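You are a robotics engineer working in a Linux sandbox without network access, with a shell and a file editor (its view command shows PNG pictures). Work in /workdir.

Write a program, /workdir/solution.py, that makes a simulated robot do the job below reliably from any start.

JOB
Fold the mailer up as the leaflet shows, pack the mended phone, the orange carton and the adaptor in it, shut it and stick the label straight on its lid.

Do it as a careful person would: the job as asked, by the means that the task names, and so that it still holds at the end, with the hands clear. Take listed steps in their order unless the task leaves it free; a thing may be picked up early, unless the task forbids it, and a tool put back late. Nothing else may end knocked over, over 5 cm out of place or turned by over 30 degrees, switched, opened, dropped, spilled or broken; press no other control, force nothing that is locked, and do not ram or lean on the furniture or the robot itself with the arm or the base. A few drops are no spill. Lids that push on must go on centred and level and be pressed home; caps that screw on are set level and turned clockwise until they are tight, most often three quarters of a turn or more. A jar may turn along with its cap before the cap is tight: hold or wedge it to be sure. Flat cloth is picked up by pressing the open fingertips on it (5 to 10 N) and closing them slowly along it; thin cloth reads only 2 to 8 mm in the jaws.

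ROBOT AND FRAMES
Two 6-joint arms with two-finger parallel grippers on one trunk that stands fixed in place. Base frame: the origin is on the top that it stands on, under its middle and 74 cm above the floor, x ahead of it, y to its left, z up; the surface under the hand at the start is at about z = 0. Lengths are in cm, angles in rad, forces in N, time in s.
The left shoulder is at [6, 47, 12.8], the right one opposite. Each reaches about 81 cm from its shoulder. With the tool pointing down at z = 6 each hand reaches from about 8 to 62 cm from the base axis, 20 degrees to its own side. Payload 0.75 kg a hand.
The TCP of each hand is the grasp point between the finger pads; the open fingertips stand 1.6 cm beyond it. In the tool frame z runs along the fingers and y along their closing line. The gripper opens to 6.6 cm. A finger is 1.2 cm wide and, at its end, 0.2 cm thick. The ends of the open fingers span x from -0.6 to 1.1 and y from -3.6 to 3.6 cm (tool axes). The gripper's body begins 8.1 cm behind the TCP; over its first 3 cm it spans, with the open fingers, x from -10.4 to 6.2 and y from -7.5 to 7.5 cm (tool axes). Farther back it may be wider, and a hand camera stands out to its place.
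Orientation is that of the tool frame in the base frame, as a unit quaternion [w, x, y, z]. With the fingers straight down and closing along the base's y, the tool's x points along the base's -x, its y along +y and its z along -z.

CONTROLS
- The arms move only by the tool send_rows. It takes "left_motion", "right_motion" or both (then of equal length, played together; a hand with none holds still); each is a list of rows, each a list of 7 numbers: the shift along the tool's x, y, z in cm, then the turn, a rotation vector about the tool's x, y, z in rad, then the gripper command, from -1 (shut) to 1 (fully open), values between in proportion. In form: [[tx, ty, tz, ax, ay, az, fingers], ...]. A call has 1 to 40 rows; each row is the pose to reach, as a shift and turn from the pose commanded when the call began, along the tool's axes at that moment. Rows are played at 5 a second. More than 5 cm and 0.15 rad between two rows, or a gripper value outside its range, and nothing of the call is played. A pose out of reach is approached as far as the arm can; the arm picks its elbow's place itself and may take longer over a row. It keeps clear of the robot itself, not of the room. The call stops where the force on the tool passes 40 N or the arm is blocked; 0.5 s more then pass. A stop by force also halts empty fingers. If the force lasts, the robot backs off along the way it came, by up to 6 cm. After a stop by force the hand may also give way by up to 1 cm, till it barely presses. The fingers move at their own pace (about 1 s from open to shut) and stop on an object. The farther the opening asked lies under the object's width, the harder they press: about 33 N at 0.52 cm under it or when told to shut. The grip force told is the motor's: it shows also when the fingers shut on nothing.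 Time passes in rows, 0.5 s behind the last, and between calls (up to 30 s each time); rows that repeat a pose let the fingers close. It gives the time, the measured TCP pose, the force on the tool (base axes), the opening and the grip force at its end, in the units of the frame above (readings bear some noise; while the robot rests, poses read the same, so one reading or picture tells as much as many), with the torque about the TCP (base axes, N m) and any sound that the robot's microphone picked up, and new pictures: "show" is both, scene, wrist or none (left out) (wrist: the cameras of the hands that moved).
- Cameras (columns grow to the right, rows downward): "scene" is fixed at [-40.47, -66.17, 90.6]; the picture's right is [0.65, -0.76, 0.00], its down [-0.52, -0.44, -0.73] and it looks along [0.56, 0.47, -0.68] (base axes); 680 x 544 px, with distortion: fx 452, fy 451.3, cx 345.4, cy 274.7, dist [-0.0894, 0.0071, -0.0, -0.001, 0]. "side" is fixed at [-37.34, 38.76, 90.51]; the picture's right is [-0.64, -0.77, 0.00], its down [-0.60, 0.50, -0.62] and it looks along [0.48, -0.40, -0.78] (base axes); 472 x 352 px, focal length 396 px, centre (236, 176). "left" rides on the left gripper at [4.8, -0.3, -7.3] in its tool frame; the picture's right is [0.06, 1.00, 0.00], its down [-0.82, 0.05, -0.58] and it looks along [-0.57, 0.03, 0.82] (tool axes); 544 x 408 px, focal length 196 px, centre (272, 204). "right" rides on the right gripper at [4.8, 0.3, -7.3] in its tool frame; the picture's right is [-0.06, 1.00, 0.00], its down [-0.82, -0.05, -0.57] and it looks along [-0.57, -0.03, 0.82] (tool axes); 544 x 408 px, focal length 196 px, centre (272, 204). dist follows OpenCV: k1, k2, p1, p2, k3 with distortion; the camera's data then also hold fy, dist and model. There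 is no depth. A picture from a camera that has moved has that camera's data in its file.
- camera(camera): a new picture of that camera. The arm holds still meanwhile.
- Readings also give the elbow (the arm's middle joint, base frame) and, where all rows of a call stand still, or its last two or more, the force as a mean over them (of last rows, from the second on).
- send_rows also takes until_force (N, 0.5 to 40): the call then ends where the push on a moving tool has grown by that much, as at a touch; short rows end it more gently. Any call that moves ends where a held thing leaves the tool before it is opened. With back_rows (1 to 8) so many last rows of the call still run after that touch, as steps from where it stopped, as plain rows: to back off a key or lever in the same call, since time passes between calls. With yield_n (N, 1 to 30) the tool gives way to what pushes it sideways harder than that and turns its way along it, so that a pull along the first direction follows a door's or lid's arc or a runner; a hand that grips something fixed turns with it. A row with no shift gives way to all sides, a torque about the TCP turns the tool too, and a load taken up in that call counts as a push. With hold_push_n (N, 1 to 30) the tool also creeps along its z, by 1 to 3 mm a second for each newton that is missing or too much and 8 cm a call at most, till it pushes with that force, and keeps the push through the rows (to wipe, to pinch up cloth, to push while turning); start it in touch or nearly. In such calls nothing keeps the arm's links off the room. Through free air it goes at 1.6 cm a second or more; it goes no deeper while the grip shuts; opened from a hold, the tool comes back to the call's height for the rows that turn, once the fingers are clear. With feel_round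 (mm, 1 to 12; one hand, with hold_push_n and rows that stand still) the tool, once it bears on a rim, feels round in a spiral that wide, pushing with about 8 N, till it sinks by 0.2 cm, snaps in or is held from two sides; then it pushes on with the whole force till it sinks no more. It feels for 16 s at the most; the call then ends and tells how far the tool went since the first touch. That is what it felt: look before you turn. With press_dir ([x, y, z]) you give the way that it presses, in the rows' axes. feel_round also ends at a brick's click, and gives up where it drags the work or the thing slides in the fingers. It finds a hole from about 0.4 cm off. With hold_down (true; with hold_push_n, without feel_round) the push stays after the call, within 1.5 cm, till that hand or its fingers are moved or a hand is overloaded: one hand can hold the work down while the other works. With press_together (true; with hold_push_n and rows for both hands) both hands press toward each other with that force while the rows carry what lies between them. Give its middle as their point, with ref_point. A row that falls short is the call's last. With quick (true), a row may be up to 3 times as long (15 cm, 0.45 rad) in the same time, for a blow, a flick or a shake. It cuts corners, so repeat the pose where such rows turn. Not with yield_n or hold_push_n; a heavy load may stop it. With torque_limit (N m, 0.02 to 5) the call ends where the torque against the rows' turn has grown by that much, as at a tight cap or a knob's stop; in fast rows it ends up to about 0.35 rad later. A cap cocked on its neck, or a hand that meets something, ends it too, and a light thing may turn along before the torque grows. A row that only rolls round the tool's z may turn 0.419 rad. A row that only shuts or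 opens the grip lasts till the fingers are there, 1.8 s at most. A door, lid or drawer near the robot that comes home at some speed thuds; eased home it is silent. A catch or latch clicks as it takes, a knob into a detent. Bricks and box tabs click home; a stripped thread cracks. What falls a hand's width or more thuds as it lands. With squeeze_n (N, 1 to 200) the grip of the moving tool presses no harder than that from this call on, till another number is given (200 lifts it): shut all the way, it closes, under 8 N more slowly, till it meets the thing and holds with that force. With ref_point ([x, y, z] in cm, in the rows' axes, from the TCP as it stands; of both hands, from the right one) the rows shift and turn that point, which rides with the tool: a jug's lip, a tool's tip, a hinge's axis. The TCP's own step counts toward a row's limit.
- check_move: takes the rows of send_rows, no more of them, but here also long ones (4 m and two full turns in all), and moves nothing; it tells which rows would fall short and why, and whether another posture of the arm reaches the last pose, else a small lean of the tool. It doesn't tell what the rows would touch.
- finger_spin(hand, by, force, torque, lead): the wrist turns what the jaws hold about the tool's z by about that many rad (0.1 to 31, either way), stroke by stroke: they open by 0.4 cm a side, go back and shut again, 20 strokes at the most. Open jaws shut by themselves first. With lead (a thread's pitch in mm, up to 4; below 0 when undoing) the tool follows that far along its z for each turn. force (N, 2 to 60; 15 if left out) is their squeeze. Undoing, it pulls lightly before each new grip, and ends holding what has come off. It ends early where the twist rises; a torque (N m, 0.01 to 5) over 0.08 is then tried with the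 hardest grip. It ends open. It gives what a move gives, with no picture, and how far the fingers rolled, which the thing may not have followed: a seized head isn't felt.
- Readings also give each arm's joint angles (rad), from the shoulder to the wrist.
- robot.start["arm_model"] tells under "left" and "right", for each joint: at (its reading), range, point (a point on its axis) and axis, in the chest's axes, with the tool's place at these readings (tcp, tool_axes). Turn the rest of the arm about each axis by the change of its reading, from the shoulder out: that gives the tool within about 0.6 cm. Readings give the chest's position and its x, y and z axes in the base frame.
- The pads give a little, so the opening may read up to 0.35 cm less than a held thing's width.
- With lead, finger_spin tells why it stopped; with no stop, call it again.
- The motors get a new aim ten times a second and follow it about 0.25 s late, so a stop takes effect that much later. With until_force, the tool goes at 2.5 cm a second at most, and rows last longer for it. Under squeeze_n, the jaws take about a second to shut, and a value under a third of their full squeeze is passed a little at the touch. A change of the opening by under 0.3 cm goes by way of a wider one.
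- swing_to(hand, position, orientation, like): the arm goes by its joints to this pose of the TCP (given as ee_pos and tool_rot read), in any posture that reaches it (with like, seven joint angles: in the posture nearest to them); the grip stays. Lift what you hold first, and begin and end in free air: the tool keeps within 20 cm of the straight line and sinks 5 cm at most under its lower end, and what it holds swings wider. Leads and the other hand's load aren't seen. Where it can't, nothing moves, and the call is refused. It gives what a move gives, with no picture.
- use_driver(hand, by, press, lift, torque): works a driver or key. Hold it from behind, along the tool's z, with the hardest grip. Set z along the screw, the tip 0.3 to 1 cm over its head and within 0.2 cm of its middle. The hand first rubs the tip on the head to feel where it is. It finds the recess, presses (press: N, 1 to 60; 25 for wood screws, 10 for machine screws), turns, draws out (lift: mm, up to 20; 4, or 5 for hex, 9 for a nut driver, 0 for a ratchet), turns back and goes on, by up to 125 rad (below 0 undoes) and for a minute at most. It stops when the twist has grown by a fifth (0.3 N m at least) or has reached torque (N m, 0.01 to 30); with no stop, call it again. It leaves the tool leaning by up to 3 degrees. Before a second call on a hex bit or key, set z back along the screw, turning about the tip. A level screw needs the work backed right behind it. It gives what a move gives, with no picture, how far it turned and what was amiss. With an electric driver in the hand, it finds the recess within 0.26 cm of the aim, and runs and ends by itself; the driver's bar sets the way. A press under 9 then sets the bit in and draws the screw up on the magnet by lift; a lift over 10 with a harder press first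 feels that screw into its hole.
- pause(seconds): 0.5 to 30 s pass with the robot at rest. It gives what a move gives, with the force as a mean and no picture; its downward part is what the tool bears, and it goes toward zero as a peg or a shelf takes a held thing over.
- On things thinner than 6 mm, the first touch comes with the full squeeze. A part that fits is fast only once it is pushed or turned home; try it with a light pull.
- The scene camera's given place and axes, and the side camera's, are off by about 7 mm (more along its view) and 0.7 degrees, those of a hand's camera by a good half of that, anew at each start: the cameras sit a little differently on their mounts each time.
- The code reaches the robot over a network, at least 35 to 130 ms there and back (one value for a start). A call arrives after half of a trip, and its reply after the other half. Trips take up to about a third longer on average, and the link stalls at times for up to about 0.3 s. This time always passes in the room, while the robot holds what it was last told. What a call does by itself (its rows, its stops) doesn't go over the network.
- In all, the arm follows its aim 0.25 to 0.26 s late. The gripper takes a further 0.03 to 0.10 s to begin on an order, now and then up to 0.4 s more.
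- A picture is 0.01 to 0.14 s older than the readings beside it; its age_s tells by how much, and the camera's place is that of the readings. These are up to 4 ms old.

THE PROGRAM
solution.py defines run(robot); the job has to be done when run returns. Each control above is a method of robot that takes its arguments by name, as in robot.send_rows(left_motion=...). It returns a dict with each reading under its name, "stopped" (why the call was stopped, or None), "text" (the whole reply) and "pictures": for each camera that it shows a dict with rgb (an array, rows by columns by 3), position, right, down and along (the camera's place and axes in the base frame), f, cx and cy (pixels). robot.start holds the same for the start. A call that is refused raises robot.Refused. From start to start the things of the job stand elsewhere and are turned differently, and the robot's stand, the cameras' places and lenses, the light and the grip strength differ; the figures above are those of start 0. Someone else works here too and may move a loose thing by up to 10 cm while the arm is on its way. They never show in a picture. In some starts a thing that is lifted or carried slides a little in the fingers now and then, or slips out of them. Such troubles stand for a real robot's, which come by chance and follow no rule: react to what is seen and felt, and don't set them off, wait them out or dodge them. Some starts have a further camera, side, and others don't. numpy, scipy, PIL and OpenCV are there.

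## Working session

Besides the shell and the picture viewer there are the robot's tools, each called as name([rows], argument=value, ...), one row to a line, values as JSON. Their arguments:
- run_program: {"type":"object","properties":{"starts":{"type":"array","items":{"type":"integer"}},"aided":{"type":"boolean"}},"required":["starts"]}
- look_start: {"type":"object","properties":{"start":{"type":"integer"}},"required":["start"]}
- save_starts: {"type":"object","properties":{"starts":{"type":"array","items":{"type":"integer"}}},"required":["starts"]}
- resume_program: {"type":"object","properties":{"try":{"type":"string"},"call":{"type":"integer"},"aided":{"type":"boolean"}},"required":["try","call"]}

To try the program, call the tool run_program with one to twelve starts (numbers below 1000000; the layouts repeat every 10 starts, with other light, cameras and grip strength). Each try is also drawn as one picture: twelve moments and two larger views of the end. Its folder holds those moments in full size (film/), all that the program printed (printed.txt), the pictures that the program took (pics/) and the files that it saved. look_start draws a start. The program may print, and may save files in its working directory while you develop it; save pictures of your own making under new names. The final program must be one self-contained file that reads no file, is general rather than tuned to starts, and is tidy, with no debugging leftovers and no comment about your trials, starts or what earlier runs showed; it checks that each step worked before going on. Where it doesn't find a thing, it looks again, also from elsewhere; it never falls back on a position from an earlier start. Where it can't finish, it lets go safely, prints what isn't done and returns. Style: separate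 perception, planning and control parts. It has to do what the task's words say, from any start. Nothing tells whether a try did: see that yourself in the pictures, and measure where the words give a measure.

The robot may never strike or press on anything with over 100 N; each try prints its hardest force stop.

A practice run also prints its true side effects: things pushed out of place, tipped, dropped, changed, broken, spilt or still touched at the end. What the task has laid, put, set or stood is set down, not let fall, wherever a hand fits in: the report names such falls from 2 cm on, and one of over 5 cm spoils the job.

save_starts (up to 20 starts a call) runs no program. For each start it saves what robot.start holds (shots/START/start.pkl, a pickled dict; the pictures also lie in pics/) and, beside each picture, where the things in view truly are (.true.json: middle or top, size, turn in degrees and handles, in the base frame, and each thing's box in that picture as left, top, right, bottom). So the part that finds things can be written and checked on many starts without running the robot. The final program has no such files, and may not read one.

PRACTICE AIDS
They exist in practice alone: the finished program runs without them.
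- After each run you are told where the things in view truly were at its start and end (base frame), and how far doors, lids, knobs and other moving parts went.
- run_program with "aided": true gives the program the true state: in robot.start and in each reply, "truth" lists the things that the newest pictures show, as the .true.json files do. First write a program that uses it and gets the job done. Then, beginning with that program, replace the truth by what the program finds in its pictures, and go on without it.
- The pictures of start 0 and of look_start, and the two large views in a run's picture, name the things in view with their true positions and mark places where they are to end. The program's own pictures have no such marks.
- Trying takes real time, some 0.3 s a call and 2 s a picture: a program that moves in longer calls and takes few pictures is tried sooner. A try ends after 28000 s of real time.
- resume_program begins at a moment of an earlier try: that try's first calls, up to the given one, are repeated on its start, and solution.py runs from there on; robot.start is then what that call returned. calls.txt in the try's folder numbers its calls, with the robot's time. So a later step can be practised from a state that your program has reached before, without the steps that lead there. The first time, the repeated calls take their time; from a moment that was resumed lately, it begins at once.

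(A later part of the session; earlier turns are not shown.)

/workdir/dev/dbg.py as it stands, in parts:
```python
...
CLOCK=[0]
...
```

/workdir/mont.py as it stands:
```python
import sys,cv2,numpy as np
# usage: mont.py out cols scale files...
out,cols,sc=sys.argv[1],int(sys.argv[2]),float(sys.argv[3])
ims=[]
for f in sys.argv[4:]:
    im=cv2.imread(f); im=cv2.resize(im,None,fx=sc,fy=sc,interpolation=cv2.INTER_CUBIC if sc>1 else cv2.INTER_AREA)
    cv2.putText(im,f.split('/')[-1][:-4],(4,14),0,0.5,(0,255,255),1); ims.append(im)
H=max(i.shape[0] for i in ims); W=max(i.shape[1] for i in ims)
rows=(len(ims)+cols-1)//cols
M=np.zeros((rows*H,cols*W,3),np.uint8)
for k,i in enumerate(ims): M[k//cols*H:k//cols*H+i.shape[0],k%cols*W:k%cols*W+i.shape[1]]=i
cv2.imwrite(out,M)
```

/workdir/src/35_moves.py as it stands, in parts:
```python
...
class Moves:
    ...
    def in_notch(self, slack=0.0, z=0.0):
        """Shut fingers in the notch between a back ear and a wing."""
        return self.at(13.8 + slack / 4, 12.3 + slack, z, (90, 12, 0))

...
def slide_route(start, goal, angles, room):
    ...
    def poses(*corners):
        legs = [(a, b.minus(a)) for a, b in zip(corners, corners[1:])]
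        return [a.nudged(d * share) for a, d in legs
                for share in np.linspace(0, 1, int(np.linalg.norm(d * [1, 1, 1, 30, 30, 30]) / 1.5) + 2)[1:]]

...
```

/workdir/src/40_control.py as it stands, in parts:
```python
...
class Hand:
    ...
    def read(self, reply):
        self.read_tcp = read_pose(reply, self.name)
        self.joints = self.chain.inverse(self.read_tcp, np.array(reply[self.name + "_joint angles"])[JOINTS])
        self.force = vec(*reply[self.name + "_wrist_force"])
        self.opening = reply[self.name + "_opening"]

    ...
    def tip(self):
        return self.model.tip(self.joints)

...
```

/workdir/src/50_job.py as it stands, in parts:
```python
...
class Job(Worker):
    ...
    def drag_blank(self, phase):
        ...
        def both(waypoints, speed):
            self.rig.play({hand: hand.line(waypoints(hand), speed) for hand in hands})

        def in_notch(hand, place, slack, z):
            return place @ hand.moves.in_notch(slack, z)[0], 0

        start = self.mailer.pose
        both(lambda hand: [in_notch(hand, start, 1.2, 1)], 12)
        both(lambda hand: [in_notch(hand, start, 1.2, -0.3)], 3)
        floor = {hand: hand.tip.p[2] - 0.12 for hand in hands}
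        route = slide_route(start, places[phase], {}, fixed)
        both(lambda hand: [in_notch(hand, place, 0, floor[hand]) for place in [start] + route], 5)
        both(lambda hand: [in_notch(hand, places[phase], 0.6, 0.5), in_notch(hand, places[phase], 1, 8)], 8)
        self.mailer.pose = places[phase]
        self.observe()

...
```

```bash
                *[at(-2.6, 1, gap=gap) for gap in (3, 1, 0, 0, 0)], speed=3, frame=self.label)
        self.go(hand, *[at(x, z) for x, z in ((-2, 3), (-1, 5), (1, 7), (2, 10), (2, 14))], speed=3, frame=self.label)
        hand.load = ball_row((0, 0, 1), (0, 0, 6), 3, 4)

    def stick_label(self):
        """Lays the far end on the lid first; the other hand dabs it down while this one lets go."""
        hand, helper = self.right, self.left
        self.park(helper)
        self.take_label()

        def at(u, z, gap=0):
            return hand.moves.with_label(u, LID_TOP + z, 42, gap)

        self.travel(hand, at(-1.6, 8))
        self.travel(helper, helper.moves.dabbing(2.5, 2, 7))
        self.observe()
        hand.load = NO_LOAD
        self.go(hand, *[at(4.5 - 8.2 * cosd(angle), 8.2 * sind(angle)) for angle in (42, 36, 25, 12, 5)], speed=3)
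        self.dab(2.5, 0)
        self.go(hand, at(-3.7, 0.7, 2), at(-3.7, 0.7, 2), at(-4.6, 0.7, 2), at(-5.6, 0.9, 2), at(-8, 2, 2), speed=3)
        self.go(hand, at(-8, 8, 2))
        self.park(hand)
        for u, v in ((0, 0), (-3.3, 2), (-3.3, -2), (0.5, -2), (3.8, -2), (3.8, 2), (0.5, 2)):
            self.dab(u, v)
        self.draw_back(helper, 8, 2)
        self.observe()
        self.labelled = True

    def dab(self, u, v):
        hand, moves = self.left, self.left.moves
        hand.push = np.zeros(3)
        self.go(hand, raised((self.mailer.pose.inv() @ hand.goal, 0), 1.2), moves.dabbing(u, v, 1.5))
        self.go(hand, moves.dabbing(u, v, 0.25), speed=3)
        self.stay(hand, push=-8 * EZ)


def run(robot):
    job = Job(robot)
    steps = job.steps()
    for number, step in enumerate(steps):
        try:
            job.attempt(*step)
        except Failed as trouble:
            print(f"Given up, as {trouble}. Not done: {'; '.join(title for title, *_ in steps[number:])}.")
            break
    else:
        print("The mailer is folded, packed, shut and labelled.")
    job.stand_back(keep_hold=False)
E
python3 - <<'E'
p='/workdir/src/00_head.py'; s=open(p).read()
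s=s.replace("from itertools","from functools import partial\nfrom itertools"); open(p,'w').write(s)
p='/workdir/src/20_vision.py'; s=open(p).read()
s=s.replace('''    def __init__(self, picture, name, joints=None, opening=None):
        self.name, self.joints, self.opening = name, joints, opening
        self.rgb = picture["rgb"]''','''    def __init__(self, picture, name):
        self.name, self.rgb = name, picture["rgb"]
        self.joints = self.opening = self.arms = None''')
i=s.index('    def add_fingers'); j=s.index('    def solve(self)')
s=s[:i]+'''    def add_hand(self, hand, views):
        """Takes in a hand camera's pictures. Tells whether they agree with the estimate."""
        model = self.models[hand]
        error, share = fit_mount(views, model.nominal_mount)
        if share > 0.6:
            self.mounts[hand] = model.values[11:] = error
        for view in views:
            guess = self.blank.inv() @ model.camera(view.joints)
            pose, information, matched = fit_camera_to_blank(view, guess, 1.0 if self.sightings else 2.0)
            if matched >= 50:
                floor = np.diag(np.repeat([0.04, 0.0015], 3) ** 2)
                whitening = np.linalg.cholesky(np.linalg.inv(np.linalg.inv(information + 1e-3 * np.eye(6)) + floor)).T
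                self.sightings.append((hand, view.joints, pose, whitening))
                self.misfits = self.solve()
        good = sum(sighting[0] == hand and misfit < 3 for sighting, misfit in zip(self.sightings, self.misfits))
        return share > 0.6 and good >= len(views) - 1

    def fixed_camera(self, view):
        """A fixed camera's corrected pose."""
        pose, _, _ = fit_camera_to_blank(view, self.blank.inv() @ view.pose, 0.7)
        return self.blank @ pose

'''+s[j:]
s=s.replace("self.mounts, self.sightings = {}, []","self.mounts, self.sightings, self.misfits = {}, [], []")
open(p,'w').write(s)
E
cat > src/25_track.py <<'E'


class Mailer:
    def __init__(self):
        self.pose, self.angles = None, {}
E
cat > dev/stub.py <<'E'


# ---------------- development harness ----------------
import pickle, time, os, sys, traceback, copy
np.set_printoptions(precision=2, suppress=True, linewidth=200)
TRUTH={}; T0=time.time(); CALLS=[0]; NOW={}; CLOCK=[0]; SEEN={}
SHORT={'mailer lid':'lid','mailer tuck flap':'tuck','mailer back wall':'back','mailer front wall':'front'}
for _s,_n in(('left','L'),('right','R')):
    for _a,_b in(('lid wing','wing'),('back ear','backear'),('front ear','frontear'),('inner wall','inner'),('outer wall','outer'),('wall top','top')): SHORT[f'mailer {_s} {_a}']=_b+_n
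LONG={'phone':'mended phone','carton':'orange carton','adaptor':'adaptor'}
def _note(reply):
    CLOCK[0]=reply.get('clock',CLOCK[0])
    odd=[l for l in reply['text'].split('\n') if l and not l.startswith(('taken','clock','left_','right_','chest','left joints allow','right joints allow','stops so far'))]
    if odd and CALLS[0]: print('   >> call',CALLS[0],' | '.join(odd)[:200])
    for t in reply.get('truth') or []:
        TRUTH[t['name']]=t; SEEN[t['name']]=CALLS[0]
        if 'now' in t: NOW[SHORT[t['name']]]=t['now']
class Spy:
    def __init__(s,r): s._r=r; s.start=r.start; s.Refused=r.Refused
    def __getattr__(s,n):
        f=getattr(s._r,n)
        def g(**kw):
            r=f(**kw); CALLS[0]+=1; _note(r); return r
        return g
def true_mailer():
    t=TRUTH['mailer']; tilt=t['tilt']; yaw=t['yaw']+90; c=vec(*t['centre'])
    base=float(np.degrees(np.arcsin(np.clip((c[2]-.15)/6.15,0,1)))) if tilt>2 else 0
    return flat_pose(*(c[:2]-6.15*(1-cosd(base))*vec(cosd(yaw),sind(yaw))),yaw),{**NOW,'base':base}
def true_item(n): t=TRUTH[LONG[n]]; return Block.standing(*t['centre'][:2],t['yaw']+90,ITEMS[n])
def true_label():
    t=TRUTH['label']; F=flat_pose(*t['centre'][:2],t['yaw']+90,7.5)
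    return F@Pose((-(4.5-t['size'][1]/2),0,0)) if t['size'][1]<8.5 else F
def fmt(a): return ' '.join(f'{k}={v:.0f}' for k,v in a.items() if abs(v)>1.5)
def plain(o):
    if isinstance(o,Pose): return ('@Pose',o.p,o.R)
    if isinstance(o,Block): return ('@Block',plain(o.pose),o.size)
    if isinstance(o,Hand): return ('@Hand',o.name)
    if isinstance(o,View): return ('@View',dict(name=o.name,png=cv2.imencode('.png',o.rgb)[1],pose=plain(o.pose),focal=o.focal,centre=o.centre,dist=o.dist,joints=o.joints,opening=o.opening,arms=o.arms))
    if isinstance(o,dict): return {k:plain(v) for k,v in o.items()}
    if isinstance(o,(list,tuple,set)): return type(o)(plain(v) for v in o)
    return o
def unplain(o,hands=None):
    if isinstance(o,tuple) and o and isinstance(o[0],str) and o[0][0]=='@':
        if o[0]=='@Pose': return Pose(o[1],o[2])
        if o[0]=='@Block': return Block(unplain(o[1]),o[2])
        if o[0]=='@Hand': return hands[o[1]]
        d=o[1]; P=unplain(d['pose'])
        v=View(dict(rgb=cv2.imdecode(d['png'],1),position=P.p,right=P.R[:,0],down=P.R[:,1],along=P.R[:,2],f=d['focal'][0],fy=d['focal'][1],cx=d['centre'][0]+.5,cy=d['centre'][1]+.5,dist=d['dist']),d['name'])
        v.joints,v.opening,v.arms=d['joints'],d['opening'],d['arms']; return v
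    if isinstance(o,dict): return {k:unplain(v,hands) for k,v in o.items()}
    if isinstance(o,(list,tuple,set)): return type(o)(unplain(v,hands) for v in o)
    return o
JOB=[None]; STEP=['']
def dump(kind,**d):
    j=JOB[0]
    pickle.dump(plain(dict(d,kind=kind,step=STEP[0],truth=dict(TRUTH),now=dict(NOW),age={k:CALLS[0]-c for k,c in SEEN.items()},mailer=dict(j.mailer.__dict__),blocks=j.blocks,
        tips={n:h.tip for n,h in j.rig.hands.items()},values={n:h.model.values for n,h in j.rig.hands.items()})),open(f'obs_{CALLS[0]:04d}_{kind}.pkl','wb'))
def save_state(job,number,first):
    S=dict(number=number,calls=CALLS[0],start=first,now=dict(NOW),truth=dict(TRUTH),seen=dict(SEEN),mailer=job.mailer.__dict__,fixed=job.rig.fixed_cameras,clicks=job.rig.clicks,
      job={k:v for k,v in job.__dict__.items() if k not in('rig','left','right','mailer','phases')},
      hands={n:dict({k:v for k,v in h.__dict__.items() if k not in('chain','model','moves')},values=h.model.values) for n,h in job.rig.hands.items()})
    pickle.dump(plain(S),open(f'state_{number:02d}.pkl','wb'))
def load_state(robot,path):
    S=pickle.load(open('/workdir/runs/'+path,'rb')); spy=Spy(robot); spy.start=S['start']; job=Job(spy); S=unplain(S,job.rig.hands)
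    CALLS[0]=S['calls']; NOW.update(S['now']); TRUTH.update(S['truth']); SEEN.update(S['seen']); job.__dict__.update(S['job']); job.mailer.__dict__.update(S['mailer'])
    job.rig.fixed_cameras,job.rig.clicks=S['fixed'],S['clicks']
    for n,h in job.rig.hands.items(): h.model.values=S['hands'][n].pop('values'); h.__dict__.update(S['hands'][n])
    return job,S['number'],S['start']
RESUME=None; STOP=99; USE_TRUTH={'mailer','items','label'}; MAXFAIL=2
def wrap_perception():
    g=globals()
    for meth in('track','search'):
        def f(self,views,*a,_real=getattr(Mailer,meth,None),_n=meth,**k):
            dump(_n,views=views,args=a); msg=''; r=True
            if _real and 'mailer' not in USE_TRUTH: t=time.time(); r=_real(self,views,*a,**k); msg=f' [{r} {time.time()-t:.1f}s]'
            if self.pose is None: return r
            if 'mailer' in TRUTH:
                P,A=true_mailer()
                if 'mailer' in USE_TRUTH: self.pose,self.angles=P,A
                else:
                    e=self.pose.minus(P); msg+=f' ERR {e[:2]} {np.degrees(e[5]):.1f} '+' '.join(f'{k}{self.angles.get(k,0)-v:+.0f}' for k,v in A.items() if abs(self.angles.get(k,0)-v)>5)
                print(f'  c{CALLS[0]} {P.p[:2]} {P.yaw:.0f} t{TRUTH["mailer"]["tilt"]}',fmt({k:v for k,v in A.items() if abs(v-LAST.get(k,0))>2.5}),msg); LAST.update({k:v for k,v in A.items() if abs(v-LAST.get(k,0))>2.5})
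            else: print(f'  c{CALLS[0]} {self.pose.p[:2]} {self.pose.yaw:.0f}',fmt({k:v for k,v in self.angles.items() if abs(v-LAST.get(k,0))>2.5}),msg); LAST.update({k:v for k,v in self.angles.items() if abs(v-LAST.get(k,0))>2.5})
            return r
        setattr(Mailer,meth,f)
    def item(name,views,*a,_real=g.get('locate_item')):
        dump('item'+name,views=views,args=a)
        if 'items' in USE_TRUTH: return true_item(name) if LONG[name] in TRUTH else None
        r=_real(name,views,*a); t=true_item(name) if LONG[name] in TRUTH else None
        print('  ',name,None if r is None else (r.pose.p.round(1),round(r.pose.yaw)),'' if t is None or r is None else f'ERR {(r.pose.p-t.pose.p)[:2]} {wrap(r.pose.yaw-t.pose.yaw,180):.0f}'); return r
    def label(views,*a,_real=g.get('locate_label')):
        dump('label',views=views,args=a)
        if 'label' in USE_TRUTH: return true_label() if 'label' in TRUTH else None
        r=_real(views,*a); t=true_label() if 'label' in TRUTH else None
        print('   label',None if r is None else (r.p.round(1),round(r.yaw)),'' if t is None or r is None else f'ERR {(r.p-t.p)[:2]} {wrap(r.yaw-t.yaw):.0f}'); return r
    g['locate_item'],g['locate_label']=item,label
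LAST={}
def run(robot):
    wrap_perception()
    if RESUME: job,begin,first=load_state(robot,RESUME)
    else: _note(robot.start); job,begin,first=Job(Spy(robot)),0,robot.start
    JOB[0]=job; steps=job.steps()
    for number,step in list(enumerate(steps))[begin:STOP]:
        save_state(job,number,first); STEP[0]=step[0]; print(f'## {number} {step[0]} (call {CALLS[0]}, {CLOCK[0]:.0f}s, real {time.time()-T0:.0f})')
        try: job.attempt(*step,tries=MAXFAIL)
        except Failed as e: print('GIVEN UP',e); break
        except Exception: traceback.print_exc(file=sys.stdout); return
    else:
        save_state(job,number+1,first); print('END call',CALLS[0])
        if STOP>len(steps): job.stand_back(False)
    for n in list(LONG.values())+['label']:
        if n in TRUTH and job.mailer.pose: t=TRUTH[n]; print(n,(job.mailer.pose.inv()@vec(*t['centre'])).round(1),round(wrap(t['yaw']-job.mailer.pose.yaw,180)),t['tilt'],t['foot_top_z'],end='; ')
E
cat > mkj.sh <<'E'
#!/bin/sh
# usage: ./mkj.sh 'python statements'   (development build)
cd /workdir; cat src/[0-5]*.py dev/stub.py > solution.py; printf '%s\n' "$1" >> solution.py; python3 -m pyflakes solution.py 2>/dev/null; python3 -c "exec(open('solution.py').read())"
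E
chmod +x mkj.sh; ./mkj.sh ''; python3 /tmp/a.py | tail -12; grep -n "heard" -r runs/063_start2/printed.txt | head -3; grep -rn "left the tool" runs/*/printed.txt | head -3 | cut -c1-300
```

```text
   right [ -0.31 -24.95   1.19] 0.35 [ 0.78 -0.06  2.51  0.9   0.47 -2.67] robot 9.3 leaflet 13.1
packing
0 [ 29.2 -42.6   0. ] -37.0 [25. -3.] 0 | [23.  5.] 0 | [28.  2.] 0 | 0.2
1 [ 26.1 -48.7   0. ] -8.0 [25. -3.] 0 | [23.  5.] 0 | [28.  2.] 0 | 0.2
2 [ 24.  -46.6   0. ] 12.0 [25. -3.] 0 | [23.  5.] 0 | [28.  2.] 0 | 0.2
3 [ 26.4 -45.7   0. ] 21.0 [25. -3.] 0 | [23.  5.] 0 | [28.  2.] 0 | 0.2
4 [ 29.4 -33.5   0. ] 0.0 [21. -1.] 10 | [22.  7.] 0 | [28.  2.] 0 | 2.4
5 [ 26.9 -36.3   0. ] -9.0 [25. -3.] 0 | [22.  6.] 0 | [28.  2.] 0 | 0.2
6 [ 27.7 -48.2   0. ] -34.00000000000001 [25. -3.] 0 | [23.  5.] 0 | [28.  2.] 0 | 0.2
7 [ 24.1 -40.2   0. ] 8.0 [25. -3.] 0 | [23.  5.] 0 | [28.  2.] 0 | 0.2
8 [ 23.8 -50.4   0. ] 13.0 [25. -3.] 0 | [23.  5.] 0 | [28.  2.] 0 | 0.2
9 [ 26.3 -40.2   0. ] 26.999999999999996 [25. -3.] 0 | [23.  5.] 0 | [28.  2.] 0 | 0.2
7:   >> call 289 heard: click, click
runs/057_start2/printed.txt:7:   >> call 193 stopped in row 2 (left hand): the held thing left the tool; the commanded pose is now the measured one
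runs/058_start2/printed.txt:8:   >> call 195 stopped in row 2 (left hand): the held thing left the tool; the commanded pose is now the measured one
runs/058_start2/printed.txt:10:   >> call 198 stopped in row 2 (left hand): the held thing left the tool; the commanded pose is now the measured one
```

run_program(starts=[2,5], aided=true)

```text
start 2: the program ran to its end; ended at 116 s after 85 calls; force stops 1, the hardest at 40 N; side effects: none; picture: runs/074_start2/film.png
truly, at the start (base frame, cm): mailer middle [19.9, -4.8, 0.2], turned -102.0 degrees; mended phone middle [6.2, 21.9, 0.8], turned -108.0 degrees; mailer inside top [20.3, -4.9, 0.3], turned -102.0 degrees; orange carton middle [6.2, 33.3, 0.8], turned -110.0 degrees; adaptor middle [27.7, 23.9, 1.1], turned -108.0 degrees; label middle [24.0, -46.6, 7.5], turned -78.0 degrees; mailer lid middle [38.7, -8.9, 0.2], turned to -0.0 degrees (shut 90.0, open 0.0); mailer back wall middle [29.4, -6.9, 0.2], turned to -0.0 degrees (shut 90.0, open 0.0); mailer right lid wing middle [36.2, -20.5, 0.2], turned to 0.0 degrees (shut 90.0, open 0.0); mailer right back ear middle [26.6, -19.3, 0.2], turned to 0.0 degrees (shut 90.0, open 0.0); mailer tuck flap middle [47.7, -10.9, 0.2], turned to -0.0 degrees (shut 90.0, open 0.0); mailer left lid wing middle [41.3, 2.6, 0.2], turned to 0.0 degrees (shut 90.0, open 0.0); mailer left inner wall middle [24.6, 16.3, 0.2], turned to 0.0 degrees (shut 90.0, open 0.0); mailer right outer wall middle [17.0, -18.4, 0.2], turned to 0.0 degrees (shut 90.0, open 0.0); mailer left back ear middle [32.0, 5.6, 0.2], turned to 0.0 degrees (shut 90.0, open 0.0); mailer left wall top middle [23.7, 12.5, 0.2], turned to 0.0 degrees (shut 90.0, open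 0.0)
truly, at the end (base frame, cm): mailer middle [20.9, -4.6, 0.2], turned -99.0 degrees; mended phone middle [6.2, 21.9, 0.8], turned -108.0 degrees; mailer inside top [21.3, -4.7, 0.3], turned -99.0 degrees; orange carton middle [6.2, 33.3, 0.8], turned -110.0 degrees; adaptor middle [30.1, 33.9, 1.1], turned -118.0 degrees; label middle [24.0, -46.6, 7.5], turned -78.0 degrees; label feeder middle [27.7, -45.8, 3.8], turned -78.0 degrees; mailer right inner wall middle [17.7, -26.0, 0.2], turned to 0.0 degrees (shut 90.0, open 0.0); mailer right wall top middle [18.3, -22.2, 0.2], turned to 0.0 degrees (shut 90.0, open 0.0); mailer right back ear middle [28.5, -18.7, 0.2], turned to 0.1 degrees (shut 90.0, open 0.0); mailer left inner wall middle [24.1, 16.7, 0.2], turned to 0.0 degrees (shut 90.0, open 0.0); mailer right outer wall middle [18.8, -18.4, 0.2], turned to 0.0 degrees (shut 90.0, open 0.0); mailer right lid wing middle [38.2, -19.2, 0.2], turned to 0.0 degrees (shut 90.0, open 0.0); mailer left wall top middle [23.6, 12.9, 0.2], turned to 0.0 degrees (shut 90.0, open 0.0); mailer left outer wall middle [23.0, 9.1, 0.2], turned to -0.0 degrees (shut 90.0, open 0.0); mailer right front ear middle [9.6, -15.8, 0.2], turned to 0.0 degrees (shut 90.0, open 0.0)
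truly, parts that move: mailer lid turns from 90 (shut) to 0 (open) degrees: -0 at the start, -0 to -0 on the way, 0 at the end; mailer back wall turns from 90 (shut) to 0 (open) degrees: -0 at the start, -0 to -0 on the way, -0 at the end; mailer right lid wing turns from 90 (shut) to 0 (open) degrees: 0 at the start, 0 to 0 on the way, 0 at the end; mailer right back ear turns from 90 (shut) to 0 (open) degrees: 0 at the start, 0 to 0.1 on the way, 0.1 at the end; mailer tuck flap turns from 90 (shut) to 0 (open) degrees: -0 at the start, -0 to -0 on the way, -0 at the end; mailer left lid wing turns from 90 (shut) to 0 (open) degrees: 0 at the start, 0 to 0 on the way, 0 at the end; mailer left inner wall turns from 90 (shut) to 0 (open) degrees: 0 at the start, 0 to 0 on the way, 0 at the end; mailer right outer wall turns from 90 (shut) to 0 (open) degrees: 0 at the start, 0 to 0 on the way, 0 at the end
## 0 find the mailer and the things (call 0, 0s, real 0)
## 1 bring the mailer to its place for the walls (call 38, 52s, real 65)
bring the mailer to its place for the walls: the adaptor is not in the fingers.
  c52 [19.9 -4.8] -12 t0  
  c70 [19.9 -4.8] -12 t0  
   >> call 73 stopped in row 6 (right hand): the force on the tool passed its limit at 40 N (the readings are from after the stop); the commanded pose is now the measured one
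bring the mailer to its place for the walls: a move ended early: stopped in row 6 (right hand): the force on the tool passed its limit at 40 N (the readings are from after the stop); the commanded pose is now the measured one.
  c85 [20.9 -4.6] -9 t0  
GIVEN UP 2 tries did not do it
mended phone [-18.7  23.9   0.8] 81 0 [0.0, 1.6]; orange carton [-20.4  35.1   0.8] 79 0 [0.0, 1.6]; adaptor [ 3.1 39.5  1.1] 71 0 [0.0, 2.1]; label [  9.6 -41.    7.5] -69 0 [7.4, 7.6];

start 5: the program ran to its end; ended at 156 s after 106 calls; force stops 0; side effects: none; picture: runs/074_start5/film.png
truly, at the start (base frame, cm): mailer middle [16.9, -6.4, 0.2], turned -104.0 degrees; mended phone middle [6.3, 23.5, 0.8], turned -69.0 degrees; mailer inside top [17.2, -6.5, 0.3], turned -104.0 degrees; orange carton middle [23.7, 32.3, 0.8], turned -108.0 degrees; adaptor middle [29.1, 22.3, 1.1], turned -113.0 degrees; label middle [26.9, -36.3, 7.5], turned -99.0 degrees; mailer lid middle [35.5, -11.1, 0.2], turned to -0.0 degrees (shut 90.0, open 0.0); mailer back wall middle [26.3, -8.8, 0.2], turned to -0.0 degrees (shut 90.0, open 0.0); mailer left lid wing middle [38.4, 0.5, 0.2], turned to 0.0 degrees (shut 90.0, open 0.0); mailer tuck flap middle [44.4, -13.3, 0.2], turned to -0.0 degrees (shut 90.0, open 0.0); mailer left back ear middle [29.2, 3.6, 0.2], turned to 0.0 degrees (shut 90.0, open 0.0); mailer right lid wing middle [32.7, -22.6, 0.2], turned to 0.0 degrees (shut 90.0, open 0.0); mailer right back ear middle [23.1, -21.1, 0.2], turned to 0.0 degrees (shut 90.0, open 0.0); mailer left outer wall middle [20.2, 7.0, 0.2], turned to 0.0 degrees (shut 90.0, open 0.0); mailer left inner wall middle [22.0, 14.5, 0.2], turned to 0.0 degrees (shut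 90.0, open 0.0); mailer left wall top middle [21.1, 10.8, 0.2], turned to 0.0 degrees (shut 90.0, open 0.0)
truly, at the end (base frame, cm): mailer middle [18.3, -5.4, 0.2], turned -97.0 degrees; mended phone middle [32.8, 37.7, 0.8], turned 72.0 degrees; mailer inside top [18.7, -5.5, 0.3], turned -97.0 degrees; orange carton middle [23.7, 32.3, 0.8], turned -108.0 degrees; adaptor middle [34.2, 28.1, 1.1], turned -125.0 degrees; label middle [26.9, -36.3, 7.5], turned -99.0 degrees; label feeder middle [30.7, -36.9, 3.8], turned -99.0 degrees; mailer right inner wall middle [15.8, -26.9, 0.2], turned to -0.0 degrees (shut 90.0, open 0.0); mailer right back ear middle [26.3, -19.2, 0.2], turned to 0.1 degrees (shut 90.0, open 0.0); mailer right wall top middle [16.2, -23.1, 0.2], turned to 0.0 degrees (shut 90.0, open 0.0); mailer right outer wall middle [16.7, -19.2, 0.2], turned to 0.0 degrees (shut 90.0, open 0.0); mailer left inner wall middle [20.9, 16.1, 0.2], turned to 0.0 degrees (shut 90.0, open 0.0); mailer right lid wing middle [36.1, -19.5, 0.2], turned to 0.1 degrees (shut 90.0, open 0.0); mailer left wall top middle [20.4, 12.3, 0.2], turned to 0.0 degrees (shut 90.0, open 0.0); leaflet middle [50.6, -46.7, 13.3], turned -93.0 degrees; mailer left outer wall middle [20.0, 8.4, 0.2], turned to 0.0 degrees (shut 90.0, open 0.0)
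truly, parts that move: mailer lid turns from 90 (shut) to 0 (open) degrees: -0 at the start, -0 to -0 on the way, -0 at the end; mailer back wall turns from 90 (shut) to 0 (open) degrees: -0 at the start, -0 to -0 on the way, -0 at the end; mailer left lid wing turns from 90 (shut) to 0 (open) degrees: 0 at the start, 0 to 0.1 on the way, 0.1 at the end; mailer tuck flap turns from 90 (shut) to 0 (open) degrees: -0 at the start, -0 to -0 on the way, 0 at the end; mailer left back ear turns from 90 (shut) to 0 (open) degrees: 0 at the start, 0 to 0 on the way, 0 at the end; mailer right lid wing turns from 90 (shut) to 0 (open) degrees: 0 at the start, 0 to 0.1 on the way, 0.1 at the end; mailer right back ear turns from 90 (shut) to 0 (open) degrees: 0 at the start, 0 to 0.1 on the way, 0.1 at the end; mailer left outer wall turns from 90 (shut) to 0 (open) degrees: 0 at the start, 0 to 0 on the way, 0 at the end
## 0 find the mailer and the things (call 0, 0s, real 0)
## 1 bring the mailer to its place for the walls (call 38, 51s, real 64)
  c64 [16.9 -6.4] -14 t0  
  c72 [17.5 -6.4] -11 t0  
bring the mailer to its place for the walls: not yet as it should be.
  c82 [17.5 -6.4] -11 t0  
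  c88 [17.5 -6.4] -11 t0  
  c96 [18.3 -5.4] -7 t0  
bring the mailer to its place for the walls: not yet as it should be.
  c106 [18.3 -5.4] -7 t0  
GIVEN UP 2 tries did not do it
mended phone [ 9.1 44.5  0.8] 79 0 [0.0, 1.6]; orange carton [ 0.8 38.1  0.8] 79 0 [0.0, 1.6]; adaptor [11.7 35.2  1.1] 62 0 [0.0, 2.1]; label [ 12.3 -29.6   7.5] 88 0 [7.4, 7.6];
```

```bash
cd /workdir; sed -n 60,76p runs/074_start5/calls.txt | cut -c1-200; ls runs/074_start5/pics | grep png | sed -n 25,50p | tr '\n' ' '; ls -la --time-style=full-iso runs/074_start*/state_00.pkl runs/074_start*/printed.txt; python3 mont.py pics/a.png 3 0.9 $(ls runs/074_start5/pics/*png | sed -n '29,40p' | grep -v side)
```

```text
60 98.2 s send_rows
61 98.3 s camera
62 98.3 s camera
63 98.4 s camera
64 98.5 s camera
65 99.6 s send_rows
66 100.8 s send_rows
67 106.8 s send_rows
68 108.5 s send_rows
69 108.6 s camera
70 108.7 s camera
71 108.7 s camera
72 108.8 s camera
73 110.0 s send_rows
74 111.4 s send_rows
75 116.1 s send_rows
76 117.3 s send_rows
042_side.png 044_left.png 047_left.png 060_left.png 074_scene.png 075_side.png 076_left.png 077_right.png 083_scene.png 084_side.png 085_left.png 086_right.png 095_scene.png 096_side.png 097_left.png 098_right.png 102_scene.png 103_side.png 104_left.png 105_right.png 111_scene.png 112_side.png 113_left.png 114_right.png 122_scene.png 123_side.png -rw-r--r-- 1 agent agent     910 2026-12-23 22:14:50.662954543 +0000 runs/074_start2/printed.txt
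-rw-r--r-- 1 agent agent 2952289 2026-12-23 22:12:33.234950294 +0000 runs/074_start2/state_00.pkl
-rw-r--r-- 1 agent agent     642 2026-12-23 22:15:33.214955859 +0000 runs/074_start5/printed.txt
-rw-r--r-- 1 agent agent 2952293 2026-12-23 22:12:33.706950309 +0000 runs/074_start5/state_00.pkl
```

View /workdir/pics/a.png

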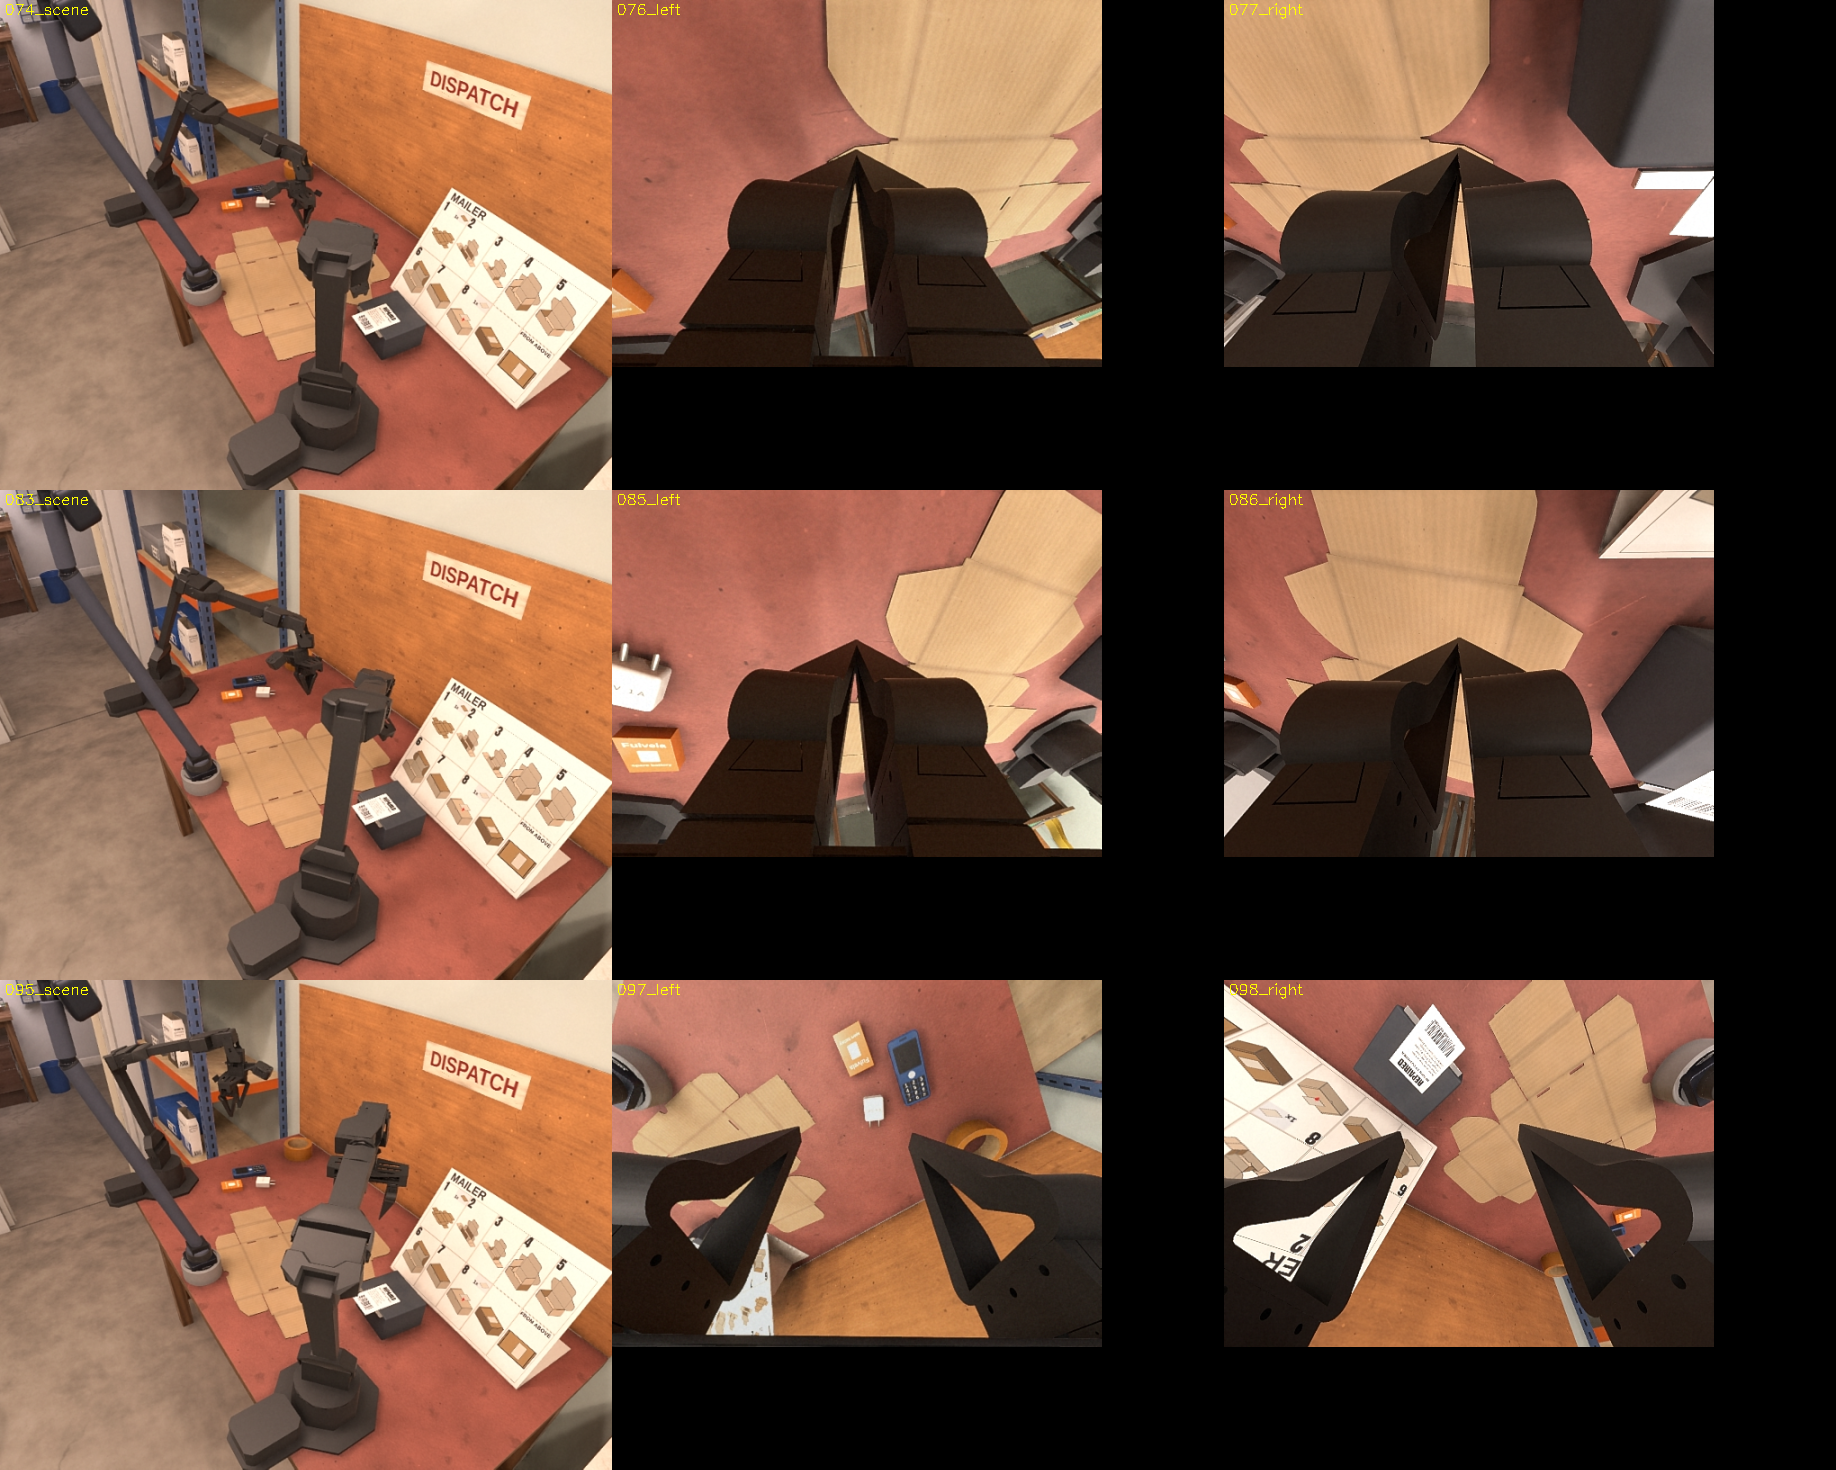

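```bash
cd /workdir; sed -n 38,60p runs/074_start2/calls.txt | tr '\n' ';'; ls runs/074_start2/obs* | xargs -n1 basename | tr '\n' ' '; ls runs/074_start2/pics/*left.png | sed -n '9,20p' | xargs -n1 basename | tr '\n' ' ';  python3 mont.py pics/a.png 3 0.8 $(ls runs/074_start2/pics/*left.png | sed -n '8,13p')
```

```text
38 51.7 s camera;39 53.9 s send_rows;40 54.0 s camera;41 55.8 s send_rows;42 58.8 s send_rows;43 60.0 s send_rows;44 61.4 s send_rows;45 63.5 s send_rows;46 64.4 s send_rows;47 65.8 s send_rows;48 67.5 s send_rows;49 67.5 s camera;50 67.6 s camera;51 67.7 s camera;52 67.8 s camera;53 70.2 s send_rows;54 70.3 s camera;55 71.7 s send_rows;56 71.8 s camera;57 73.6 s send_rows;58 76.2 s send_rows;59 77.4 s send_rows;60 79.1 s send_rows;obs_0034_label.pkl obs_0038_itemadaptor.pkl obs_0038_itemcarton.pkl obs_0038_itemphone.pkl obs_0040_itemadaptor.pkl obs_0052_search.pkl obs_0054_itemadaptor.pkl obs_0056_itemadaptor.pkl obs_0070_track.pkl obs_0085_search.pkl 046_left.png 060_left.png 063_left.png 065_left.png 082_left.png 100_left.png 
```

View /workdir/pics/a.png

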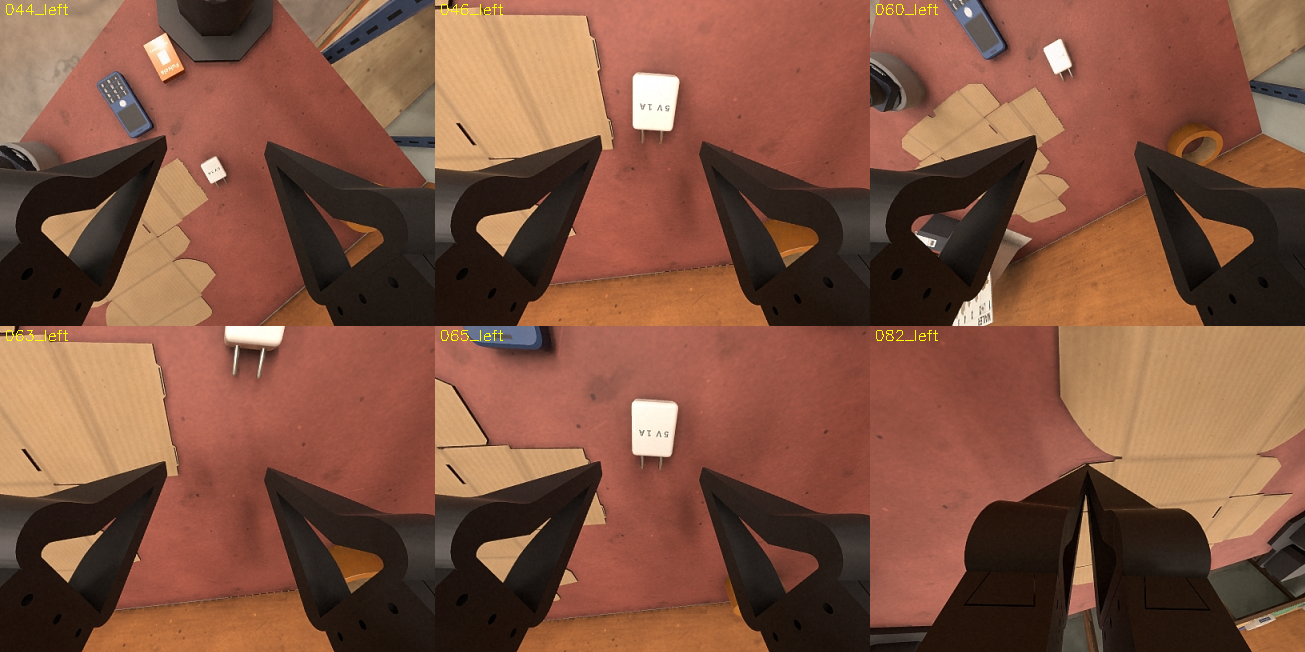

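```bash
cd /workdir; python3 - <<'E'
p='/workdir/src/35_moves.py'; s=open(p).read()
s=s.replace("z, (90, 12, 0))","z, (90, -7, 0))").replace("30, 30, 30]) / 1.5) + 2)","30, 30, 30])) + 2)")
open(p,'w').write(s)
p='/workdir/src/50_job.py'; s=open(p).read()
s=s.replace("hand.tip.p[2] - 0.12 for","hand.tip.p[2] - 0.05 for")
s=s.replace("both(lambda hand: [in_notch(hand, place, 0, floor[hand]) for place in [start] + route], 5)","""both(lambda hand: [in_notch(hand, start, slack, floor[hand]) for slack in (0.8, 0.4, 0)]
             + [in_notch(hand, place, 0, floor[hand]) for place in route], 15)""")
open(p,'w').write(s)
p='/workdir/dev/stub.py'; s=open(p).read()
s=s.replace("' | '.join(odd)[:200]","' | '.join(odd)[:90]").replace("print(f'## {number} {step[0]} (call {CALLS[0]}, {CLOCK[0]:.0f}s, real {time.time()-T0:.0f})')","print(f'## {number} {step[0][:26]} c{CALLS[0]} {CLOCK[0]:.0f}s')")
open(p,'w').write(s)
E
./mkj.sh ""
```

```text
(no output)
```

run_program(starts=[2,5], aided=true)

```text
start 2: the program ran to its end; ended at 135 s after 96 calls; force stops 0; side effects: none; picture: runs/075_start2/film.png
truly, at the start (base frame, cm): mailer middle [19.9, -4.8, 0.2], turned -102.0 degrees; mended phone middle [6.2, 21.9, 0.8], turned -108.0 degrees; mailer inside top [20.3, -4.9, 0.3], turned -102.0 degrees; orange carton middle [6.2, 33.3, 0.8], turned -110.0 degrees; adaptor middle [27.7, 23.9, 1.1], turned -108.0 degrees; label middle [24.0, -46.6, 7.5], turned -78.0 degrees; mailer lid middle [38.7, -8.9, 0.2], turned to -0.0 degrees (shut 90.0, open 0.0); mailer back wall middle [29.4, -6.9, 0.2], turned to -0.0 degrees (shut 90.0, open 0.0); mailer right lid wing middle [36.2, -20.5, 0.2], turned to 0.0 degrees (shut 90.0, open 0.0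); mailer right back ear middle [26.6, -19.3, 0.2], turned to 0.0 degrees (shut 90.0, open 0.0); mailer tuck flap middle [47.7, -10.9, 0.2], turned to -0.0 degrees (shut 90.0, open 0.0); mailer left lid wing middle [41.3, 2.6, 0.2], turned to 0.0 degrees (shut 90.0, open 0.0); mailer left inner wall middle [24.6, 16.3, 0.2], turned to 0.0 degrees (shut 90.0, open 0.0); mailer right outer wall middle [17.0, -18.4, 0.2], turned to 0.0 degrees (shut 90.0, open 0.0); mailer left back ear middle [32.0, 5.6, 0.2], turned to 0.0 degrees (shut 90.0, open 0.0); mailer left wall top middle [23.7, 12.5, 0.2], turned to 0.0 degrees (shut 90.0, open 0.0)
truly, at the end (base frame, cm): mailer middle [25.2, -4.2, 0.2], turned -88.0 degrees; mended phone middle [6.2, 21.9, 0.8], turned -108.0 degrees; mailer inside top [25.6, -4.2, 0.3], turned -88.0 degrees; orange carton middle [6.2, 33.3, 0.8], turned -110.0 degrees; adaptor middle [30.1, 34.2, 1.1], turned -120.0 degrees; label middle [24.0, -46.6, 7.5], turned -78.0 degrees; mailer right inner wall middle [25.9, -25.8, 0.2], turned to 0.0 degrees (shut 90.0, open 0.0); label feeder middle [27.7, -45.8, 3.8], turned -78.0 degrees; mailer right wall top middle [25.8, -22.0, 0.2], turned to 0.0 degrees (shut 90.0, open 0.0); mailer right outer wall middle [25.7, -18.1, 0.2], turned to -0.0 degrees (shut 90.0, open 0.0); mailer left inner wall middle [24.6, 17.4, 0.2], turned to 0.0 degrees (shut 90.0, open 0.0); mailer right back ear middle [35.2, -16.7, 0.2], turned to 0.1 degrees (shut 90.0, open 0.0); mailer left wall top middle [24.7, 13.5, 0.2], turned to 0.0 degrees (shut 90.0, open 0.0); mailer right front ear middle [16.1, -17.3, 0.2], turned to 0.0 degrees (shut 90.0, open 0.0); mailer left outer wall middle [24.8, 9.7,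 0.2], turned to 0.0 degrees (shut 90.0, open 0.0); mailer left back ear middle [34.4, 8.8, 0.2], turned to 0.0 degrees (shut 90.0, open 0.0)
truly, parts that move: mailer lid turns from 90 (shut) to 0 (open) degrees: -0 at the start, -0 to 0.1 on the way, 0 at the end; mailer back wall turns from 90 (shut) to 0 (open) degrees: -0 at the start, -0 to -0 on the way, -0 at the end; mailer right lid wing turns from 90 (shut) to 0 (open) degrees: 0 at the start, 0 to 0 on the way, -0 at the end; mailer right back ear turns from 90 (shut) to 0 (open) degrees: 0 at the start, 0 to 0.1 on the way, 0.1 at the end; mailer tuck flap turns from 90 (shut) to 0 (open) degrees: -0 at the start, -0 to -0 on the way, 0 at the end; mailer left lid wing turns from 90 (shut) to 0 (open) degrees: 0 at the start, 0 to 0 on the way, 0 at the end; mailer left inner wall turns from 90 (shut) to 0 (open) degrees: 0 at the start, 0 to 0 on the way, 0 at the end; mailer right outer wall turns from 90 (shut) to 0 (open) degrees: 0 at the start, 0 to 0 on the way, -0 at the end
## 0 find the mailer and the th c0 0s
## 1 bring the mailer to its pl c38 51s
  c54 [19.9 -4.8] -12 t0  
  c62 [25.1 -4.2] 2 t0  
bring the mailer to its place for the walls: not yet as it should be.
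  c72 [25.1 -4.2] 2 t0  
  c78 [25.1 -4.2] 2 t0  
  c86 [25.2 -4.2] 2 t0  
bring the mailer to its place for the walls: not yet as it should be.
  c96 [25.2 -4.2] 2 t0  
GIVEN UP 2 tries did not do it
mended phone [-18.1  26.7   0.8] 70 0 [0.0, 1.6]; orange carton [-17.7  38.1   0.8] 68 0 [0.0, 1.6]; adaptor [ 6.2 38.2  1.1] 58 0 [0.0, 2.1]; label [ -2.7 -42.3   7.5] -80 0 [7.4, 7.6];

start 5: the program ran to its end; ended at 135 s after 96 calls; force stops 0; side effects: none; picture: runs/075_start5/film.png
truly, at the start (base frame, cm): mailer middle [16.9, -6.4, 0.2], turned -104.0 degrees; mended phone middle [6.3, 23.5, 0.8], turned -69.0 degrees; mailer inside top [17.2, -6.5, 0.3], turned -104.0 degrees; orange carton middle [23.7, 32.3, 0.8], turned -108.0 degrees; adaptor middle [29.1, 22.3, 1.1], turned -113.0 degrees; label middle [26.9, -36.3, 7.5], turned -99.0 degrees; mailer lid middle [35.5, -11.1, 0.2], turned to -0.0 degrees (shut 90.0, open 0.0); mailer back wall middle [26.3, -8.8, 0.2], turned to -0.0 degrees (shut 90.0, open 0.0); mailer left lid wing middle [38.4, 0.5, 0.2], turned to 0.0 degrees (shut 90.0, open 0.0); mailer tuck flap middle [44.4, -13.3, 0.2], turned to -0.0 degrees (shut 90.0, open 0.0); mailer left back ear middle [29.2, 3.6, 0.2], turned to 0.0 degrees (shut 90.0, open 0.0); mailer right lid wing middle [32.7, -22.6, 0.2], turned to 0.0 degrees (shut 90.0, open 0.0); mailer right back ear middle [23.1, -21.1, 0.2], turned to 0.0 degrees (shut 90.0, open 0.0); mailer left outer wall middle [20.2, 7.0, 0.2], turned to 0.0 degrees (shut 90.0, open 0.0); mailer left inner wall middle [22.0, 14.5, 0.2], turned to 0.0 degrees (shut 90.0, open 0.0); mailer left wall top middle [21.1, 10.8, 0.2], turned to 0.0 degrees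 (shut 90.0, open 0.0)
truly, at the end (base frame, cm): mailer middle [24.7, -4.5, 0.2], turned -88.0 degrees; mended phone middle [6.3, 23.5, 0.8], turned -69.0 degrees; mailer inside top [25.1, -4.5, 0.3], turned -88.0 degrees; orange carton middle [23.7, 32.3, 0.8], turned -108.0 degrees; adaptor middle [32.3, 37.8, 1.1], turned -110.0 degrees; label middle [26.9, -36.3, 7.5], turned -99.0 degrees; label feeder middle [30.7, -36.9, 3.8], turned -99.0 degrees; mailer right inner wall middle [25.4, -26.1, 0.2], turned to 0.0 degrees (shut 90.0, open 0.0); mailer right wall top middle [25.2, -22.3, 0.2], turned to 0.0 degrees (shut 90.0, open 0.0); mailer right outer wall middle [25.1, -18.4, 0.2], turned to 0.0 degrees (shut 90.0, open 0.0); mailer left inner wall middle [24.0, 17.1, 0.2], turned to 0.0 degrees (shut 90.0, open 0.0); mailer right back ear middle [34.6, -17.0, 0.2], turned to 0.1 degrees (shut 90.0, open 0.0); mailer right front ear middle [15.5, -17.6, 0.2], turned to 0.0 degrees (shut 90.0, open 0.0); mailer left wall top middle [24.1, 13.3, 0.2], turned to 0.0 degrees (shut 90.0, open 0.0); mailer left outer wall middle [24.2, 9.4, 0.2], turned to -0.0 degrees (shut 90.0, open 0.0); leaflet middle [50.6, -46.7, 13.3], turned -93.0 degrees
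truly, parts that move: mailer lid turns from 90 (shut) to 0 (open) degrees: -0 at the start, -0 to -0 on the way, 0 at the end; mailer back wall turns from 90 (shut) to 0 (open) degrees: -0 at the start, -0 to -0 on the way, -0 at the end; mailer left lid wing turns from 90 (shut) to 0 (open) degrees: 0 at the start, 0 to 0 on the way, -0 at the end; mailer tuck flap turns from 90 (shut) to 0 (open) degrees: -0 at the start, -0 to -0 on the way, 0 at the end; mailer left back ear turns from 90 (shut) to 0 (open) degrees: 0 at the start, 0 to 0.1 on the way, 0.1 at the end; mailer right lid wing turns from 90 (shut) to 0 (open) degrees: 0 at the start, 0 to 0 on the way, -0 at the end; mailer right back ear turns from 90 (shut) to 0 (open) degrees: 0 at the start, 0 to 0.1 on the way, 0.1 at the end; mailer left outer wall turns from 90 (shut) to 0 (open) degrees: 0 at the start, 0 to 0 on the way, -0 at the end
## 0 find the mailer and the th c0 0s
## 1 bring the mailer to its pl c38 51s
  c54 [16.9 -6.4] -14 t0  
  c62 [24.6 -4.6] 2 t0  
bring the mailer to its place for the walls: not yet as it should be.
  c72 [24.6 -4.6] 2 t0  
  c78 [24.6 -4.6] 2 t0  
  c86 [24.7 -4.5] 2 t0  
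bring the mailer to its place for the walls: not yet as it should be.
  c96 [24.7 -4.5] 2 t0  
GIVEN UP 2 tries did not do it
mended phone [-17.4  28.6   0.8] -71 0 [0.0, 1.6]; orange carton [ 0.3 36.8  0.8] 70 0 [0.0, 1.6]; adaptor [ 9.1 42.   1.1] 68 0 [0.0, 2.1]; label [  1.1 -31.9   7.5] 79 0 [7.4, 7.6];
```

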